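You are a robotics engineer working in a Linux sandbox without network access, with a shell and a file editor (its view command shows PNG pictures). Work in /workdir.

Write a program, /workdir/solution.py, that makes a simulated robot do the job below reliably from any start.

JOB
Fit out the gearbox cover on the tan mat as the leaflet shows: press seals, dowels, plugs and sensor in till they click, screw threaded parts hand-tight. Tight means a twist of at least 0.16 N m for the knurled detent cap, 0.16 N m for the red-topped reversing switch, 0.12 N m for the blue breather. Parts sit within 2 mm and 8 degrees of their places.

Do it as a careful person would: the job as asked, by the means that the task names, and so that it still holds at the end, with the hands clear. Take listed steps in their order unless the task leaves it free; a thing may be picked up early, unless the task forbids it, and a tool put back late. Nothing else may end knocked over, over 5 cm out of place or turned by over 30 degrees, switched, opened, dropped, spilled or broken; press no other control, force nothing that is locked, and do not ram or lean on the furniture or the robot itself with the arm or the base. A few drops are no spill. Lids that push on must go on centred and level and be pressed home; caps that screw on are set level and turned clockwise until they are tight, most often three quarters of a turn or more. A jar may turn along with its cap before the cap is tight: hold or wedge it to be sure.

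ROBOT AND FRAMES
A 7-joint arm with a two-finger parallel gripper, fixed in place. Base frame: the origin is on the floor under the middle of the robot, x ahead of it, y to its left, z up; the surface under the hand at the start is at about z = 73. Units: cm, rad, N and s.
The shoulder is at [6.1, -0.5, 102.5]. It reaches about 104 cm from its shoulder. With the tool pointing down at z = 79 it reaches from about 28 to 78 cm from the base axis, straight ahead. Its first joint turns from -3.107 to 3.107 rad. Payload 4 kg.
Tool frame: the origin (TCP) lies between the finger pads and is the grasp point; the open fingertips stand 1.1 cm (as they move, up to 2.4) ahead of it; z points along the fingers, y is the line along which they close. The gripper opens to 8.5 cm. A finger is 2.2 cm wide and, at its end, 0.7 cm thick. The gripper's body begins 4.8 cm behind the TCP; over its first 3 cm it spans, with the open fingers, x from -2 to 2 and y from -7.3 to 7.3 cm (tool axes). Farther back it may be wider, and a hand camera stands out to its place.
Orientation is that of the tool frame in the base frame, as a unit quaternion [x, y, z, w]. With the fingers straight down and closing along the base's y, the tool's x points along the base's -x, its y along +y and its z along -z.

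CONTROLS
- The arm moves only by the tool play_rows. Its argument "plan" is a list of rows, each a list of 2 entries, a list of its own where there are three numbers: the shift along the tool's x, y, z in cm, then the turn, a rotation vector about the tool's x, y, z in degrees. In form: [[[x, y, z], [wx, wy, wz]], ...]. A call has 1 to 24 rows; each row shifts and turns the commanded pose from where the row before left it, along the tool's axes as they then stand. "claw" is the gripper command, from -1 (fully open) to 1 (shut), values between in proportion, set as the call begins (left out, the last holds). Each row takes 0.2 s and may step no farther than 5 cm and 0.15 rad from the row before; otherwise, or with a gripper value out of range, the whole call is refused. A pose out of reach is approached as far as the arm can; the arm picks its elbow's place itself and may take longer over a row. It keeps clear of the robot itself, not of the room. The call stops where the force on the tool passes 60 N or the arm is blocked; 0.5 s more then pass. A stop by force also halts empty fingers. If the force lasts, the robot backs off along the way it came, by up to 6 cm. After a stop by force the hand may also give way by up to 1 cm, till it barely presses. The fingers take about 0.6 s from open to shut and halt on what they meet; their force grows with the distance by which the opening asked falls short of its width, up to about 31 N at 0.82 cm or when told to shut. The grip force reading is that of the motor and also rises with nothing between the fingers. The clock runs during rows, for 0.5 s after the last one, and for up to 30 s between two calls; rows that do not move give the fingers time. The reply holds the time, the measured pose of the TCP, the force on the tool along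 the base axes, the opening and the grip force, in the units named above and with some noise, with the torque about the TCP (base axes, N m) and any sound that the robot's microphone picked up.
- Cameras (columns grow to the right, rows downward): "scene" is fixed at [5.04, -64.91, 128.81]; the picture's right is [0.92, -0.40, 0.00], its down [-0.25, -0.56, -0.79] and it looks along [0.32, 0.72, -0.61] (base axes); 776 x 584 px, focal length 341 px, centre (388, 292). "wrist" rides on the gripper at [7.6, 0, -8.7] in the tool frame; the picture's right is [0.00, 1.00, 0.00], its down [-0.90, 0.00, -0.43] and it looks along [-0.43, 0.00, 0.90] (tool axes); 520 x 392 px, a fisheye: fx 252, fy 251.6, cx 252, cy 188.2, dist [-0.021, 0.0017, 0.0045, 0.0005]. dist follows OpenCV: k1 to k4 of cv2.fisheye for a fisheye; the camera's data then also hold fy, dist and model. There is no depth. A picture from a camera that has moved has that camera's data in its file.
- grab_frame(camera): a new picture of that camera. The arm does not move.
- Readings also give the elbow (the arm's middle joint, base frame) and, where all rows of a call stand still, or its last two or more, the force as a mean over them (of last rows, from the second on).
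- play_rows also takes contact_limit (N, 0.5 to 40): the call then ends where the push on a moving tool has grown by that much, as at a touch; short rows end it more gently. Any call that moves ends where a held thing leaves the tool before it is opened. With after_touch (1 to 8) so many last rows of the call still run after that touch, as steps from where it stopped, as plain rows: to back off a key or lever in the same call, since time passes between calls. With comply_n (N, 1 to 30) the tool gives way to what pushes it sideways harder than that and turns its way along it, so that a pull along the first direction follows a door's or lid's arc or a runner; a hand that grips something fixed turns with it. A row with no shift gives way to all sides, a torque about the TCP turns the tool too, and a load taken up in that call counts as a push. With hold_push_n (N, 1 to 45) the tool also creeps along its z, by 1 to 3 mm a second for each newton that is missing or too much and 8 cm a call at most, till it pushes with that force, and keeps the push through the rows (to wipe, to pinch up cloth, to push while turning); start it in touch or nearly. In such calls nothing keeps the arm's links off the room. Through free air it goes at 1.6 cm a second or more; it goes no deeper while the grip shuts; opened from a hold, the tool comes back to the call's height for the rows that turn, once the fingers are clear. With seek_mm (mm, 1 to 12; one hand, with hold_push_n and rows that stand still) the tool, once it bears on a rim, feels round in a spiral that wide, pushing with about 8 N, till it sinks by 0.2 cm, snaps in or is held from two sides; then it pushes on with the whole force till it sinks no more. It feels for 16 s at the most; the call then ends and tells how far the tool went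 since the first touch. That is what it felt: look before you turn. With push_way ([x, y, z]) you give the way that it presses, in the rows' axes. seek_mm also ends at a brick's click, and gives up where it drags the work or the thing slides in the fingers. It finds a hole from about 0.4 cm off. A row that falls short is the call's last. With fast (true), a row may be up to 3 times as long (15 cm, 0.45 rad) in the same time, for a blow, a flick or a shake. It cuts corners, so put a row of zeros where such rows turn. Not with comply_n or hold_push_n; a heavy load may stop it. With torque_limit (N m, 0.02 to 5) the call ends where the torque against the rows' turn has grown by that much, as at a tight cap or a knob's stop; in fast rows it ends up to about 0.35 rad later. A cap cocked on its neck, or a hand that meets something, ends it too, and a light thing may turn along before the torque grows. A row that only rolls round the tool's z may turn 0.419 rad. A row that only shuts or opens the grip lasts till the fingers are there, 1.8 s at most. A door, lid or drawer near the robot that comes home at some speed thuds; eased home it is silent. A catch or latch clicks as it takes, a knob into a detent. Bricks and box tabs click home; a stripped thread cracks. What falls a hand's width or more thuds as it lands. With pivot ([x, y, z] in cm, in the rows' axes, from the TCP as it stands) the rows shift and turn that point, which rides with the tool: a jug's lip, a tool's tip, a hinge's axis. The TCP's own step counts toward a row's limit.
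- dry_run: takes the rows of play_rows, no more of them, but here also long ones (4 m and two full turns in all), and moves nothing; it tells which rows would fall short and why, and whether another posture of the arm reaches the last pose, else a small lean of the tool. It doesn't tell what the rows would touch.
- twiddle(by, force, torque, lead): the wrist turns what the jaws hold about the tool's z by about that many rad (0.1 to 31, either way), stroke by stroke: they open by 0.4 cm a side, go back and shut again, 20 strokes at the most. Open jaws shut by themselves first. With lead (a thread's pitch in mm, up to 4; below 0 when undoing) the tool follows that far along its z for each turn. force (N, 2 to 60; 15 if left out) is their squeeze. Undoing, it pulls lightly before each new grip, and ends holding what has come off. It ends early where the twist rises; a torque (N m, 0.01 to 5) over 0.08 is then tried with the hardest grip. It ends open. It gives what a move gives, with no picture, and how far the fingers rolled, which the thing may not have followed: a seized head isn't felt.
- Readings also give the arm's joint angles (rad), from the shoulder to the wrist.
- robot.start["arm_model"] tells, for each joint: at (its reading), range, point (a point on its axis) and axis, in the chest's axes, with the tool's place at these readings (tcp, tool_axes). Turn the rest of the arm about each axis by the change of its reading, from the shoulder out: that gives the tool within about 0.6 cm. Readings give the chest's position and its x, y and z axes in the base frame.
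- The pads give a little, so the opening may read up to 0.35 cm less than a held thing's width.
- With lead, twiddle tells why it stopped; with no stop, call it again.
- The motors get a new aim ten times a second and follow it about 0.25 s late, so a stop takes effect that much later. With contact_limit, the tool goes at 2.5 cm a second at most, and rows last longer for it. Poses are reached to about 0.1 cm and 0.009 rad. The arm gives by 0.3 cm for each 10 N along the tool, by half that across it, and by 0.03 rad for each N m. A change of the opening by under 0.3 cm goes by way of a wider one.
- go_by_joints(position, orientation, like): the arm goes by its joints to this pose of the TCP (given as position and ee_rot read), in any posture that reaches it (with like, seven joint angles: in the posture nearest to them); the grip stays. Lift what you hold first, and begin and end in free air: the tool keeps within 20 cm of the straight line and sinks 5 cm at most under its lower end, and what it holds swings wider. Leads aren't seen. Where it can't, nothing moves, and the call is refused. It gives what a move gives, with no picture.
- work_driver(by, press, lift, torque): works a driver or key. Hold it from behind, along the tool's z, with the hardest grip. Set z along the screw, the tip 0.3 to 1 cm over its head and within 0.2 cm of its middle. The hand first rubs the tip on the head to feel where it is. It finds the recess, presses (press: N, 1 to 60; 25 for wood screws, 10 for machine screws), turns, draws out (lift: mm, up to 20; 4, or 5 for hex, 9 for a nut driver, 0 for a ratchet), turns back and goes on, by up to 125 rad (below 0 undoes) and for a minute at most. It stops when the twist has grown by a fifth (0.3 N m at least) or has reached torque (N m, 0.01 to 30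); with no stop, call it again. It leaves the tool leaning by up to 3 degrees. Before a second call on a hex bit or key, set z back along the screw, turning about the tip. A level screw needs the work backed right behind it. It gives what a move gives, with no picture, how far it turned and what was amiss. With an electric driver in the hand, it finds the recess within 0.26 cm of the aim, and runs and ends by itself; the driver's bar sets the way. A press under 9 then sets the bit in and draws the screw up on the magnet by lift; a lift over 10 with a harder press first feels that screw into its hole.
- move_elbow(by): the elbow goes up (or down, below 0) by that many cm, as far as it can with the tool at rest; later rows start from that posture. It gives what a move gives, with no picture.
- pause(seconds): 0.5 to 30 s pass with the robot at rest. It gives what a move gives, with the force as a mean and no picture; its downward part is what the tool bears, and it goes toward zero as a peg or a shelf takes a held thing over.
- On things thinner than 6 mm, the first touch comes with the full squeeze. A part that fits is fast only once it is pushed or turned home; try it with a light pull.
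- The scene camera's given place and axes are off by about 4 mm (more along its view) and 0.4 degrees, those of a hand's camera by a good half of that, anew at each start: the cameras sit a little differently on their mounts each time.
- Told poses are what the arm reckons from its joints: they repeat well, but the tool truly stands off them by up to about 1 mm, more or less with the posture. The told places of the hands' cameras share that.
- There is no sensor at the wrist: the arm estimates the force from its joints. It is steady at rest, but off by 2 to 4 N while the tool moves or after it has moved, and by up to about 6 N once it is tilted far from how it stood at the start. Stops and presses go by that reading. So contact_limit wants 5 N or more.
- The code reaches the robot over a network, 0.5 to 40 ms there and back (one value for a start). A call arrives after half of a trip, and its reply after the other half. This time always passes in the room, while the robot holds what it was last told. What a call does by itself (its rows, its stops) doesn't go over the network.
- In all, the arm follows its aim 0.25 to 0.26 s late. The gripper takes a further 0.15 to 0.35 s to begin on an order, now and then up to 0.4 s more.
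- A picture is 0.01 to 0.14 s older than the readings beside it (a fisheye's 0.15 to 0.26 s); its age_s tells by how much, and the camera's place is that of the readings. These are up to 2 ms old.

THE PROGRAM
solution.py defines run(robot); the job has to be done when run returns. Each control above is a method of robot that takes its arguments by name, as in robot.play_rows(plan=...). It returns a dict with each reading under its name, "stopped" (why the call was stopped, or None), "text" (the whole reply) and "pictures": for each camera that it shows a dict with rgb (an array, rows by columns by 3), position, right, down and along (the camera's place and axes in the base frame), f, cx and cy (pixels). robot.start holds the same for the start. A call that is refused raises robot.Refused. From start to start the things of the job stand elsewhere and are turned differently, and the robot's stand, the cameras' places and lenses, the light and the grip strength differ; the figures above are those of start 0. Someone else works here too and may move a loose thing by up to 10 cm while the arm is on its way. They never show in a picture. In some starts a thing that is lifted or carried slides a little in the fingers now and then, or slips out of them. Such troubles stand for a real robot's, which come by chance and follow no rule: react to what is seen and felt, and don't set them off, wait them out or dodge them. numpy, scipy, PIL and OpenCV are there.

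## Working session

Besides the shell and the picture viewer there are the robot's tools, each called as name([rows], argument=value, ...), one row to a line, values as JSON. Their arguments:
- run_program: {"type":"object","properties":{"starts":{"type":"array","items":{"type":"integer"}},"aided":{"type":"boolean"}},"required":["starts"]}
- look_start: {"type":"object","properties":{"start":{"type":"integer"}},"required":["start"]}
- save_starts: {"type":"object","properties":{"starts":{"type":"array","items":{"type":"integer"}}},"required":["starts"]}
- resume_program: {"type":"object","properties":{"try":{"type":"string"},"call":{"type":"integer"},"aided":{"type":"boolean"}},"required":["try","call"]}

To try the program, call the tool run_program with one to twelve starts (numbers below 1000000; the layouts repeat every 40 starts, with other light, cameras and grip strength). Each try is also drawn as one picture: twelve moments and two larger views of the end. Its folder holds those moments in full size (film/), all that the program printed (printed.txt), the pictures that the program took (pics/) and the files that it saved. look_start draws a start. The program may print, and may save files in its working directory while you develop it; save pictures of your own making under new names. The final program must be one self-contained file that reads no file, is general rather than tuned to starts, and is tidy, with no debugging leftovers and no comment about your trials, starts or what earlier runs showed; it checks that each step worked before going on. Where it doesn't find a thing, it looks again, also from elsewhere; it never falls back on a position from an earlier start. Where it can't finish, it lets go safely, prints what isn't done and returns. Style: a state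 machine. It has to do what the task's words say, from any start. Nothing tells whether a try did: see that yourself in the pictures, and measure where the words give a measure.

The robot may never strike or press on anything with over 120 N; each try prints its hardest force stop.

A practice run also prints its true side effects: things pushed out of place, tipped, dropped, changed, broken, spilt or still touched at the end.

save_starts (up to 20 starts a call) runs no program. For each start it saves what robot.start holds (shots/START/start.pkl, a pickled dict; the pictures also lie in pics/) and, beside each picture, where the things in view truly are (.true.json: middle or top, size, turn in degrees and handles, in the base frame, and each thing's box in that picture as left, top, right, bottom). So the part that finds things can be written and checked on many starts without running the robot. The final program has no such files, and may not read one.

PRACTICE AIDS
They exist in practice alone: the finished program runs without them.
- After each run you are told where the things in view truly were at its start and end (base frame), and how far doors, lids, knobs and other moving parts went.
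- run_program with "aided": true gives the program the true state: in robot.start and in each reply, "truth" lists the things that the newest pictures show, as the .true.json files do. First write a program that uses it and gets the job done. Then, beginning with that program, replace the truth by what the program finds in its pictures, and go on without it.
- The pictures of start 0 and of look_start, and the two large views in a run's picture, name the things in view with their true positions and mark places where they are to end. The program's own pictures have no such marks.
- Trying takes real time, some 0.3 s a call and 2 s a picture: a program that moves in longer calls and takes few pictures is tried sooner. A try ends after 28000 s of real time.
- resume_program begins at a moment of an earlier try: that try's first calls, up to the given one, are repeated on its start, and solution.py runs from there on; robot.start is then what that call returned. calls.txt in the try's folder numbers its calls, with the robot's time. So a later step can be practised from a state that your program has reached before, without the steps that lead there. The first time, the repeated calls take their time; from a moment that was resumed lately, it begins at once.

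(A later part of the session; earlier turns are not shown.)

run_program(starts=[13,17,6,4], aided=true)

```text
start 13: the program ran to its end; ended at 67 s after 48 calls; force stops 0; side effects: none; picture: runs/008_start13/film.png
truly, at the start (base frame, cm): large ball bearing middle [42.9, 40.9, 73.8], turned 5.0 degrees; small ball bearing middle [70.9, 1.1, 73.7], turned -85.0 degrees; detent plunger middle [79.0, 11.8, 74.9], turned 105.0 degrees; green detent spring middle [47.7, 31.2, 74.3], turned -160.0 degrees; large oil seal middle [62.9, 64.5, 73.6], turned -148.0 degrees; small oil seal middle [84.1, -2.8, 73.6], turned -46.0 degrees; hollow dowel middle [41.4, 49.5, 74.1], turned -37.0 degrees; hollow dowel middle [87.5, 1.3, 74.1], turned 107.0 degrees; yellow port plug middle [51.7, 27.3, 73.8], turned 177.0 degrees; yellow port plug middle [32.0, 39.7, 73.8], turned 32.0 degrees; yellow port plug middle [52.8, 55.3, 73.8], turned 26.0 degrees; knurled detent cap middle [39.7, 31.1, 74.3], turned 97.0 degrees; black speed sensor middle [56.6, 19.8, 75.2], turned 57.0 degrees; red-topped reversing switch middle [68.2, 12.9, 74.6], turned -141.0 degrees; blue breather middle [78.7, 1.1, 74.7], turned 127.0 degrees
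truly, at the end (base frame, cm): large ball bearing middle [42.9, 40.9, 73.8], turned 5.0 degrees; small ball bearing middle [70.9, 1.1, 73.7], turned -85.0 degrees; detent plunger middle [79.0, 11.8, 74.9], turned 105.0 degrees; green detent spring middle [47.7, 31.2, 74.3], turned -160.0 degrees; large oil seal middle [62.9, 64.5, 73.6], turned -148.0 degrees; small oil seal middle [84.1, -2.8, 73.6], turned -46.0 degrees; hollow dowel middle [41.4, 49.5, 74.1], turned -37.0 degrees; hollow dowel middle [87.5, 1.3, 74.1], turned 107.0 degrees; yellow port plug middle [51.7, 27.3, 73.8], turned 177.0 degrees; yellow port plug middle [32.0, 39.7, 73.8], turned 32.0 degrees; yellow port plug middle [52.8, 55.3, 73.8], turned 26.0 degrees; knurled detent cap middle [39.7, 31.1, 74.3], turned 97.0 degrees; black speed sensor middle [56.6, 19.8, 75.2], turned 57.0 degrees; red-topped reversing switch middle [68.2, 12.9, 74.6], turned -141.0 degrees; blue breather middle [78.7, 1.1, 74.7], turned 127.0 degrees; sun shaft bearing middle [42.4, 61.5, 73.6], turned -128.0 degrees
3, 0.04, -0.035, 2.025, -1.489] None
cal [62.4 22.6 93.9] [ 0. 12.] err 0.07 [0.367, 0.646, -0.014, 1.316, -0.002, 0.974, 0.016] None
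cal [69.3 19.4 87.9] [91. 12.] err 0.07 [0.07, 1.049, -0.415, 0.756, 0.152, 1.377, 1.573] None
fit [68.63437566 26.23189574  0.        ] 44.731385632673565 [-2.035e-01  6.160e-02 -3.853e-01 -2.500e-03  2.000e-04 -4.000e-04] 0.1205494792649032 0.44373583793640137
survey [55.2 54.6 90.9] [ 0. 12.] err 0.04 [0.812, 1.026, -0.084, 0.648, 0.077, 1.265, -0.024] None
survey [39.3 33.7 90.9] [ 0. 12.] err 0.12 [0.689, 0.414, -0.122, 1.85, 0.068, 0.67, -0.038] None
survey [52.7 14.  90.9] [ 0. 12.] err 0.15 [0.311, 0.426, 0.033, 1.815, -0.024, 0.688, 0.035] None
survey [74.3  0.6 90.9] [ 0. 12.] err 0.06 [0.066, 0.857, 0.138, 1.002, -0.124, 1.084, 0.079] None
survey [88.3 13.6 88.3] [-0. 30.] err 0.05 [0.194, 1.086, 0.103, 0.709, -0.124, 0.826, 0.063] None
near hollow dowel [85.1  1.2 82.4] [ 0. 20.] err 0.04 [0.045, 1.138, 0.113, 0.712, -0.134, 0.946, 0.066] None
near detent plunger [78.  11.6 83.9] [0. 8.] err 0.04 [0.185, 1.121, 0.099, 0.649, -0.099, 1.236, 0.042] None
near small oil seal [82.7 -2.8 81.4] [ 0. 12.] err 0.05 [-0.01, 1.216, 0.12, 0.525, -0.12, 1.199, 0.049] None
near blue breather [78.2  1.1 83.3] [0. 4.] err 0.05 [0.037, 1.171, 0.112, 0.546, -0.112, 1.353, 0.042] None
near small ball bearing [70.9  1.1 81.8] [0. 0.] err 0.05 [0.068, 1.016, 0.138, 0.944, -0.126, 1.19, 0.077] None
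near red-topped reversing switch [68.2 12.9 82.5] [0. 0.] err 0.1 [0.248, 0.979, 0.101, 1.005, -0.087, 1.166, 0.052] None
near black speed sensor [56.6 19.8 83.8] [0. 0.] err 0.09 [0.394, 0.752, 0.049, 1.447, -0.047, 0.942, 0.049] None
near yellow port plug [51.7 27.3 82.2] [0. 0.] err 0.12 [0.545, 0.757, 0.01, 1.503, -0.003, 0.881, 0.016] None
near knurled detent cap [39.7 31.1 82.5] [0. 0.] err 0.1 [0.709, 0.623, -0.049, 1.775, 0.044, 0.742, -0.023] None
near green detent spring [47.7 31.2 82.9] [0. 0.] err 0.04 [0.623, 0.726, -0.026, 1.539, 0.019, 0.876, -0.002] None
near yellow port plug [32.  39.7 82.2] [0. 0.] err 0.12 [0.923, 0.665, -0.108, 1.71, 0.103, 0.773, -0.086] None
near large ball bearing [42.9 40.9 81.7] [0. 0.] err 0.12 [0.798, 0.803, -0.058, 1.426, 0.047, 0.913, -0.023] None
near hollow dowel [41.4 49.5 82.7] [0. 0.] err 0.06 [0.915, 0.909, -0.075, 1.157, 0.072, 1.077, -0.042] None
near yellow port plug [52.5 54.9 82.2] [-0.  4.] err 0.07 [0.852, 1.187, -0.054, 0.552, 0.049, 1.339, -0.007] None
no pose near large oil seal

start 17: the program ran to its end; ended at 71 s after 50 calls; force stops 0; side effects: none; picture: runs/008_start17/film.png
truly, at the start (base frame, cm): large ball bearing middle [36.6, 49.4, 73.8], turned 90.0 degrees; small ball bearing middle [74.5, 4.3, 73.7], turned 76.0 degrees; detent plunger middle [41.2, 19.3, 74.9], turned -157.0 degrees; green detent spring middle [38.2, 23.6, 74.3], turned -21.0 degrees; large oil seal middle [39.7, 61.8, 73.6], turned 46.0 degrees; small oil seal middle [66.0, -0.3, 73.6], turned 65.0 degrees; hollow dowel middle [27.8, 39.0, 74.1], turned -97.0 degrees; hollow dowel middle [52.8, 15.6, 74.1], turned -44.0 degrees; yellow port plug middle [39.5, 28.0, 73.8], turned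 136.0 degrees; yellow port plug middle [41.0, 39.1, 73.8], turned -164.0 degrees; yellow port plug middle [27.1, 49.0, 73.8], turned 162.0 degrees; knurled detent cap middle [33.5, 41.8, 74.3], turned 159.0 degrees; black speed sensor middle [54.6, 10.0, 75.2], turned -11.0 degrees; red-topped reversing switch middle [50.2, 19.3, 74.6], turned 167.0 degrees; blue breather middle [62.8, 9.6, 74.7], turned 72.0 degrees
truly, at the end (base frame, cm): large ball bearing middle [36.6, 49.4, 73.8], turned 90.0 degrees; small ball bearing middle [74.5, 4.3, 73.7], turned 76.0 degrees; large oil seal middle [39.7, 61.8, 73.6], turned 46.0 degrees; small oil seal middle [66.0, -0.3, 73.6], turned 65.0 degrees; hollow dowel middle [27.8, 39.0, 74.1], turned -97.0 degrees; hollow dowel middle [52.8, 15.6, 74.1], turned -44.0 degrees; yellow port plug middle [41.0, 39.1, 73.8], turned -164.0 degrees; yellow port plug middle [27.1, 49.0, 73.8], turned 162.0 degrees; knurled detent cap middle [33.5, 41.8, 74.3], turned 159.0 degrees; black speed sensor middle [54.6, 10.0, 75.2], turned -11.0 degrees; blue breather middle [62.8, 9.6, 74.7], turned 72.0 degrees; sun shaft bearing middle [31.8, 65.0, 73.6], turned -128.0 degrees; planet gear middle [25.1, 59.0, 74.2], turned 42.0 degrees; planet gear middle [24.8, 69.3, 74.2], turned -169.0 degrees; planet gear middle [17.3, 63.3, 74.2], turned 104.0 degrees; planet pin middle [17.0, 74.2, 75.5], turned 130.0 degrees
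.9] [ 0. 12.] err 0.05 [0.417, 0.475, -0.136, 1.628, 0.087, 0.829, -0.066] None
cal [59.2 23.6 87.9] [91. 12.] err 0.06 [0.04, 0.883, -0.569, 1.19, 0.239, 1.173, 1.499] None
fit [58.03036945 29.89621332  0.        ] 44.88959163503246 [-0.008   0.2214  0.0666  0.0016  0.0054  0.0079] 0.14513573652273704 0.48595499992370605
survey [45.1 57.8 90.9] [ 0. 12.] err 0.07 [0.908, 0.909, -0.173, 0.902, 0.154, 1.134, -0.066] None
survey [29.6 36.6 90.9] [ 0. 12.] err 0.07 [0.817, 0.344, -0.225, 1.972, 0.138, 0.623, -0.122] None
survey [42.4 16.9 90.9] [ 0. 12.] err 0.08 [0.389, 0.272, -0.047, 2.065, 0.016, 0.599, 0.007] None
survey [63.7  4.  90.9] [-0. 12.] err 0.21 [0.113, 0.611, 0.08, 1.484, -0.066, 0.843, 0.063] None
survey [81.2 17.5 90.2] [ 0. 18.] err 0.11 [0.246, 1.044, 0.075, 0.651, -0.079, 1.134, 0.031] None
near small ball bearing [74.5  4.3 81.8] [0. 0.] err 0.09 [0.089, 1.133, 0.094, 0.684, -0.084, 1.325, 0.042] None
near small oil seal [66.  -0.3 81.5] [0. 0.] err 0.07 [0.038, 0.902, 0.093, 1.206, -0.084, 1.038, 0.066] None
near blue breather [62.8  9.6 83.3] [0. 0.] err 0.04 [0.194, 0.826, 0.054, 1.306, -0.045, 1.011, 0.04] None
near black speed sensor [54.6 10.  83.8] [0. 0.] err 0.03 [0.222, 0.667, 0.035, 1.625, -0.031, 0.852, 0.044] None
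near hollow dowel [52.8 15.6 82.7] [0. 0.] err 0.05 [0.34, 0.681, 0.031, 1.646, -0.023, 0.817, 0.033] None
near red-topped reversing switch [50.2 19.3 82.5] [0. 0.] err 0.05 [0.415, 0.665, 0.009, 1.689, -0.005, 0.787, 0.012] None
near detent plunger [41.2 19.3 83.9] [0. 0.] err 0.07 [0.48, 0.506, -0.026, 1.955, 0.021, 0.679, -0.003] None
near green detent spring [38.2 23.6 82.9] [0. 0.] err 0.1 [0.583, 0.524, -0.063, 1.974, 0.049, 0.644, -0.031] None
near yellow port plug [39.5 28.  82.2] [0. 0.] err 0.06 [0.637, 0.599, -0.075, 1.852, 0.061, 0.693, -0.044] None
near hollow dowel [27.8 39.  82.7] [0. 0.] err 0.07 [0.951, 0.611, -0.162, 1.812, 0.145, 0.73, -0.122] None
near knurled detent cap [33.5 41.8 82.5] [0. 0.] err 0.1 [0.895, 0.709, -0.145, 1.609, 0.126, 0.838, -0.096] None
near yellow port plug [41.  39.1 82.2] [0. 0.] err 0.03 [0.768, 0.747, -0.113, 1.531, 0.096, 0.866, -0.066] None
near yellow port plug [27.1 49.  82.2] [0. 0.] err 0.05 [1.056, 0.771, -0.183, 1.491, 0.166, 0.894, -0.12] None
near large ball bearing [36.6 49.4 81.7] [0. 0.] err 0.05 [0.937, 0.871, -0.15, 1.285, 0.136, 1.0, -0.084] None
near large oil seal [39.7 61.8 81.3] [0. 0.] err 0.03 [1.038, 1.211, -0.14, 0.532, 0.134, 1.4, -0.04] None

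start 6: the program ran to its end; ended at 69 s after 50 calls; force stops 0; side effects: none; picture: runs/008_start6/film.png
truly, at the start (base frame, cm): large ball bearing middle [33.1, 35.6, 73.8], turned -73.0 degrees; small ball bearing middle [56.8, 9.3, 73.7], turned -14.0 degrees; detent plunger middle [68.6, 3.4, 74.9], turned 26.0 degrees; green detent spring middle [51.0, 18.1, 74.3], turned -88.0 degrees; large oil seal middle [40.9, 45.3, 73.6], turned -134.0 degrees; small oil seal middle [67.1, -3.3, 73.6], turned 81.0 degrees; hollow dowel middle [47.8, 43.5, 74.1], turned -5.0 degrees; hollow dowel middle [53.3, 13.3, 74.1], turned 6.0 degrees; yellow port plug middle [50.0, 36.9, 73.8], turned -163.0 degrees; yellow port plug middle [44.6, 25.1, 73.8], turned -164.0 degrees; yellow port plug middle [59.1, 3.0, 73.8], turned 157.0 degrees; knurled detent cap middle [46.1, 49.9, 74.3], turned 139.0 degrees; black speed sensor middle [85.4, 2.8, 75.2], turned 17.0 degrees; red-topped reversing switch middle [94.3, 9.1, 74.6], turned -15.0 degrees; blue breather middle [75.8, -12.2, 74.7], turned 107.0 degrees; bronze planet bush middle [22.6, 43.8, 74.2], turned 170.0 degrees
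truly, at the end (base frame, cm): large ball bearing middle [33.1, 35.6, 73.8], turned -73.0 degrees; small ball bearing middle [56.8, 9.3, 73.7], turned -14.0 degrees; detent plunger middle [68.6, 3.4, 74.9], turned 26.0 degrees; green detent spring middle [51.0, 18.1, 74.3], turned -88.0 degrees; large oil seal middle [40.9, 45.3, 73.6], turned -134.0 degrees; small oil seal middle [67.1, -3.3, 73.6], turned 81.0 degrees; hollow dowel middle [47.8, 43.5, 74.1], turned -5.0 degrees; hollow dowel middle [53.3, 13.3, 74.1], turned 6.0 degrees; yellow port plug middle [50.0, 36.9, 73.8], turned -163.0 degrees; yellow port plug middle [44.6, 25.1, 73.8], turned -164.0 degrees; yellow port plug middle [59.1, 3.0, 73.8], turned 157.0 degrees; knurled detent cap middle [46.1, 49.9, 74.3], turned 139.0 degrees; black speed sensor middle [85.4, 2.8, 75.2], turned 17.0 degrees; red-topped reversing switch middle [94.3, 9.1, 74.6], turned -15.0 degrees; blue breather middle [75.8, -12.2, 74.7], turned 107.0 degrees; sun shaft bearing middle [38.9, 58.0, 73.6], turned -128.0 degrees
12.] err 0.15 [0.283, 0.55, -0.106, 1.491, 0.072, 0.901, -0.044] None
cal [65.4 16.  87.9] [91. 12.] err 0.06 [-0.065, 0.942, -0.531, 1.042, 0.227, 1.236, 1.52] None
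fit [65.16821096 22.73632288  0.        ] 44.220049910553165 [-0.0414 -0.1679 -0.3524 -0.0049 -0.004   0.0145] 0.15091100341505734 0.4813880920410156
survey [52.  51.2 90.9] [ 0. 12.] err 0.03 [0.768, 0.881, -0.161, 0.96, 0.136, 1.105, -0.061] None
survey [36.  30.4 90.9] [-0. 12.] err 0.06 [0.644, 0.326, -0.187, 1.993, 0.113, 0.618, -0.101] None
survey [49.  10.9 90.9] [ 0. 12.] err 0.01 [0.227, 0.351, -0.014, 1.943, -0.005, 0.642, 0.028] None
survey [70.6 -2.7 90.9] [ 0. 12.] err 0.14 [0.0, 0.756, 0.086, 1.204, -0.07, 0.972, 0.054] None
survey [86.3 10.5 89.4] [ 0. 24.] err 0.06 [0.14, 1.087, 0.054, 0.621, -0.065, 1.016, 0.031] None
near red-topped reversing switch [90.3  8.7 81.6] [ 0. 32.] err 0.08 [0.113, 1.18, 0.049, 0.735, -0.073, 0.672, 0.045] None
near black speed sensor [83.5  2.7 83.7] [ 0. 16.] err 0.04 [0.051, 1.138, 0.065, 0.648, -0.07, 1.077, 0.035] None
near blue breather [ 75.8 -12.2  83.3] [0. 0.] err 0.02 [-0.159, 1.216, 0.093, 0.442, -0.087, 1.484, 0.031] None
near detent plunger [68.6  3.4 83.9] [0. 0.] err 0.04 [0.068, 0.932, 0.042, 1.056, -0.042, 1.15, 0.037] None
near small oil seal [67.1 -3.3 81.5] [0. 0.] err 0.08 [-0.023, 0.929, 0.066, 1.147, -0.054, 1.07, 0.042] None
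near yellow port plug [59.1  3.  82.2] [0. 0.] err 0.02 [0.07, 0.754, 0.03, 1.506, -0.031, 0.88, 0.038] None
near small ball bearing [56.8  9.3 81.8] [0. 0.] err 0.02 [0.178, 0.737, 0.002, 1.562, -0.003, 0.846, 0.016] None
near hollow dowel [53.3 13.3 82.7] [0. 0.] err 0.04 [0.26, 0.677, -0.019, 1.651, 0.021, 0.813, -0.005] None
near green detent spring [51.  18.1 82.9] [0. 0.] err 0.02 [0.347, 0.665, -0.049, 1.672, 0.04, 0.808, -0.024] None
near yellow port plug [44.6 25.1 82.2] [0. 0.] err 0.07 [0.513, 0.634, -0.093, 1.775, 0.087, 0.731, -0.068] None
near large ball bearing [33.1 35.6 81.7] [0. 0.] err 0.06 [0.789, 0.634, -0.182, 1.812, 0.155, 0.712, -0.122] None
near large oil seal [40.9 45.3 81.3] [0. 0.] err 0.09 [0.826, 0.855, -0.162, 1.339, 0.154, 0.958, -0.106] None
near yellow port plug [50.  36.9 82.2] [0. 0.] err 0.04 [0.628, 0.845, -0.126, 1.318, 0.112, 0.983, -0.061] None
near hollow dowel [47.8 43.5 82.7] [0. 0.] err 0.09 [0.737, 0.906, -0.141, 1.171, 0.127, 1.077, -0.077] None
near knurled detent cap [46.1 49.9 82.5] [0. 0.] err 0.07 [0.827, 0.995, -0.157, 0.976, 0.14, 1.18, -0.065] None

start 4: the program ran to its end; ended at 65 s after 46 calls; force stops 0; side effects: none; picture: runs/008_start4/film.png
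truly, at the start (base frame, cm): large ball bearing middle [49.5, 59.7, 73.8], turned 82.0 degrees; small ball bearing middle [50.1, 8.2, 73.7], turned -30.0 degrees; detent plunger middle [66.1, 29.4, 73.6], turned -121.0 degrees; green detent spring middle [34.2, 21.2, 74.3], turned -48.0 degrees; large oil seal middle [25.9, 31.9, 73.6], turned 135.0 degrees; small oil seal middle [67.2, -6.7, 73.6], turned 4.0 degrees; hollow dowel middle [53.2, 0.7, 74.1], turned 27.0 degrees; hollow dowel middle [38.5, 23.8, 74.1], turned 16.0 degrees; yellow port plug middle [46.9, 50.9, 73.8], turned 93.0 degrees; yellow port plug middle [31.6, 36.4, 73.8], turned -109.0 degrees; yellow port plug middle [44.0, 19.5, 73.8], turned 37.0 degrees; knurled detent cap middle [45.3, 38.3, 74.3], turned -91.0 degrees; black speed sensor middle [74.2, -2.0, 75.2], turned -153.0 degrees; red-topped reversing switch middle [80.4, 1.1, 74.6], turned -20.0 degrees; blue breather middle [59.5, -2.6, 74.7], turned 81.0 degrees; bronze planet bush middle [15.6, 43.8, 74.2], turned 170.0 degrees
truly, at the end (base frame, cm): large ball bearing middle [49.5, 59.7, 73.8], turned 82.0 degrees; small ball bearing middle [50.1, 8.2, 73.7], turned -30.0 degrees; detent plunger middle [66.1, 29.4, 73.6], turned -121.0 degrees; green detent spring middle [34.2, 21.2, 74.3], turned -48.0 degrees; large oil seal middle [25.9, 31.9, 73.6], turned 135.0 degrees; small oil seal middle [67.2, -6.7, 73.6], turned 4.0 degrees; hollow dowel middle [53.2, 0.7, 74.1], turned 27.0 degrees; hollow dowel middle [38.5, 23.8, 74.1], turned 16.0 degrees; yellow port plug middle [46.9, 50.9, 73.8], turned 93.0 degrees; yellow port plug middle [31.6, 36.4, 73.8], turned -109.0 degrees; yellow port plug middle [44.0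, 19.5, 73.8], turned 37.0 degrees; knurled detent cap middle [45.3, 38.3, 74.3], turned -91.0 degrees; blue breather middle [59.5, -2.6, 74.7], turned 81.0 degrees; sun shaft bearing middle [31.8, 58.0, 73.6], turned -128.0 degrees; planet gear middle [25.1, 52.0, 74.2], turned 42.0 degrees; gearbox cover leaflet middle [73.2, 37.9, 86.3], turned -45.0 degrees
603013  0.        ] 0.7853981633974483 0.9890261563387784
cal [54.3 26.4 87.9] [-92.  12.] err 0.06 [0.81, 0.75, 0.356, 1.358, -0.033, 1.084, -1.62] None
cal [51.7 19.2 93.9] [ 0. 12.] err 0.08 [0.312, 0.41, -0.105, 1.733, 0.047, 0.785, -0.024] None
cal [58.7 16.2 87.9] [92. 12.] err 0.08 [-0.094, 0.808, -0.529, 1.325, 0.188, 1.105, 1.531] None
fit [58.24361774 22.71461722  0.        ] 45.626993502183176 [ 0.0663 -0.0753  0.0683 -0.0026  0.0024 -0.0097] 0.12771853909266245 0.4712986946105957
survey [44.6 50.7 90.9] [ 0. 12.] err 0.08 [0.841, 0.744, -0.145, 1.237, 0.124, 0.953, -0.073] None
survey [29.3 29.4 90.9] [ 0. 12.] err 0.07 [0.724, 0.225, -0.199, 2.14, 0.079, 0.578, -0.066] None
survey [42.4 10.4 90.9] [ 0. 12.] err 0.1 [0.3, 0.223, 0.04, 2.136, -0.037, 0.572, 0.059] None
survey [64.3 -2.4 90.9] [ 0. 12.] err 0.18 [0.042, 0.616, 0.145, 1.473, -0.122, 0.845, 0.106] None
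survey [81.4 11.3 90.2] [-0. 18.] err 0.13 [0.178, 1.014, 0.106, 0.719, -0.108, 1.101, 0.052] None
near detent plunger [66.1 29.4 83.9] [0. 0.] err 0.01 [0.471, 1.054, 0.054, 0.787, -0.045, 1.302, 0.024] None
near red-topped reversing switch [79.4  1.1 82.5] [0. 8.] err 0.17 [0.052, 1.152, 0.143, 0.627, -0.14, 1.227, 0.059] None
near black speed sensor [74.2 -2.  83.8] [0. 0.] err 0.05 [0.009, 1.1, 0.143, 0.691, -0.134, 1.358, 0.068] None
near small oil seal [67.2 -6.7 81.5] [0. 0.] err 0.03 [-0.04, 0.937, 0.15, 1.133, -0.133, 1.08, 0.087] None
near blue breather [59.5 -2.6 83.3] [0. 0.] err 0.05 [0.026, 0.747, 0.131, 1.48, -0.108, 0.923, 0.096] None
near hollow dowel [53.2  0.7 82.7] [0. 0.] err 0.02 [0.073, 0.644, 0.101, 1.728, -0.099, 0.775, 0.103] None
near small ball bearing [50.1  8.2 81.8] [0. 0.] err 0.05 [0.227, 0.62, 0.065, 1.82, -0.052, 0.702, 0.058] None
near yellow port plug [44.  19.5 82.2] [0. 0.] err 0.01 [0.466, 0.579, -0.01, 1.885, 0.012, 0.677, 0.003] None
near green detent spring [34.2 21.2 82.9] [0. 0.] err 0.03 [0.593, 0.456, -0.063, 2.119, 0.052, 0.572, -0.037] None
near hollow dowel [38.5 23.8 82.7] [0. 0.] err 0.1 [0.607, 0.532, -0.031, 1.963, 0.026, 0.648, -0.009] None
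near large oil seal [25.9 31.9 81.3] [0. 0.] err 0.04 [0.92, 0.529, -0.122, 2.063, 0.12, 0.552, -0.105] None
near yellow port plug [31.6 36.4 82.2] [0. 0.] err 0.1 [0.873, 0.616, -0.117, 1.819, 0.099, 0.714, -0.077] None
near knurled detent cap [45.3 38.3 82.5] [0. 0.] err 0.07 [0.73, 0.785, -0.07, 1.429, 0.061, 0.929, -0.037] None
no pose near yellow port plug
no pose near large ball bearing
```

```bash
cd /workdir && ls -la . src dev runs
```

```text
.:
total 68
drwxr-xr-x  8 agent agent  4096 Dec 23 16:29 .
drwxr-xr-x 22 root  root   4096 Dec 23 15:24 ..
drwxr-xr-x  2 agent agent  4096 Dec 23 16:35 dev
drwxr-xr-x  2 agent agent  4096 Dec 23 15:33 pics
drwxr-xr-x 11 agent agent  4096 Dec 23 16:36 runs
drwxr-xr-x 42 agent agent  4096 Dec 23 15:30 shots
-rw-r--r--  1 agent agent 28350 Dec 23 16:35 solution.py
drwxr-xr-x  2 agent agent  4096 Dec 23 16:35 src
drwxr-xr-x  3 agent agent  4096 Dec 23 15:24 start0
-rw-r--r--  1 agent agent   976 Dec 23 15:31 summ.py

dev:
total 64
drwxr-xr-x 2 agent agent 4096 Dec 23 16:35 .
drwxr-xr-x 8 agent agent 4096 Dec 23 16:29 ..
-rw-r--r-- 1 agent agent 3301 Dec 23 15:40 ba.py
-rw-r--r-- 1 agent agent  585 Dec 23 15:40 ba3.pkl
-rw-r--r-- 1 agent agent 1136 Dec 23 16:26 cf.py
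-rw-r--r-- 1 agent agent 2853 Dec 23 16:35 collect.py
-rw-r--r-- 1 agent agent 2176 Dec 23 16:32 covers.pkl
-rw-r--r-- 1 agent agent  914 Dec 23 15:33 geo.py
-rw-r--r-- 1 agent agent  581 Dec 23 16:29 t1.py
-rw-r--r-- 1 agent agent 1917 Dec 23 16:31 t2.py
-rw-r--r-- 1 agent agent  849 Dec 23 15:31 x1.py
-rw-r--r-- 1 agent agent 1571 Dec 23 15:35 x2.py
-rw-r--r-- 1 agent agent 2138 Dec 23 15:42 x3.py
-rw-r--r-- 1 agent agent 4249 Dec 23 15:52 x4.py
-rw-r--r-- 1 agent agent 2396 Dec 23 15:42 xlib.py

runs:
total 44
drwxr-xr-x 11 agent agent 4096 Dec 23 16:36 .
drwxr-xr-x  8 agent agent 4096 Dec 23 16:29 ..
drwxr-xr-x  3 agent agent 4096 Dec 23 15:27 002_start1
drwxr-xr-x  4 agent agent 4096 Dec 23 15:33 004_start1
drwxr-xr-x  4 agent agent 4096 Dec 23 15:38 005_start3
drwxr-xr-x  4 agent agent 4096 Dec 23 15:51 006_start3
drwxr-xr-x  4 agent agent 4096 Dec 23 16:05 007_start3
drwxr-xr-x  4 agent agent 4096 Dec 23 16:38 008_start13
drwxr-xr-x  4 agent agent 4096 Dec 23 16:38 008_start17
drwxr-xr-x  4 agent agent 4096 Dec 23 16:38 008_start4
drwxr-xr-x  4 agent agent 4096 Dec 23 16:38 008_start6

src:
total 36
drwxr-xr-x 2 agent agent  4096 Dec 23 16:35 .
drwxr-xr-x 8 agent agent  4096 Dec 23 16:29 ..
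-rw-r--r-- 1 agent agent 15190 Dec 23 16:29 10_base.py
-rw-r--r-- 1 agent agent 10307 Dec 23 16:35 20_world.py
```

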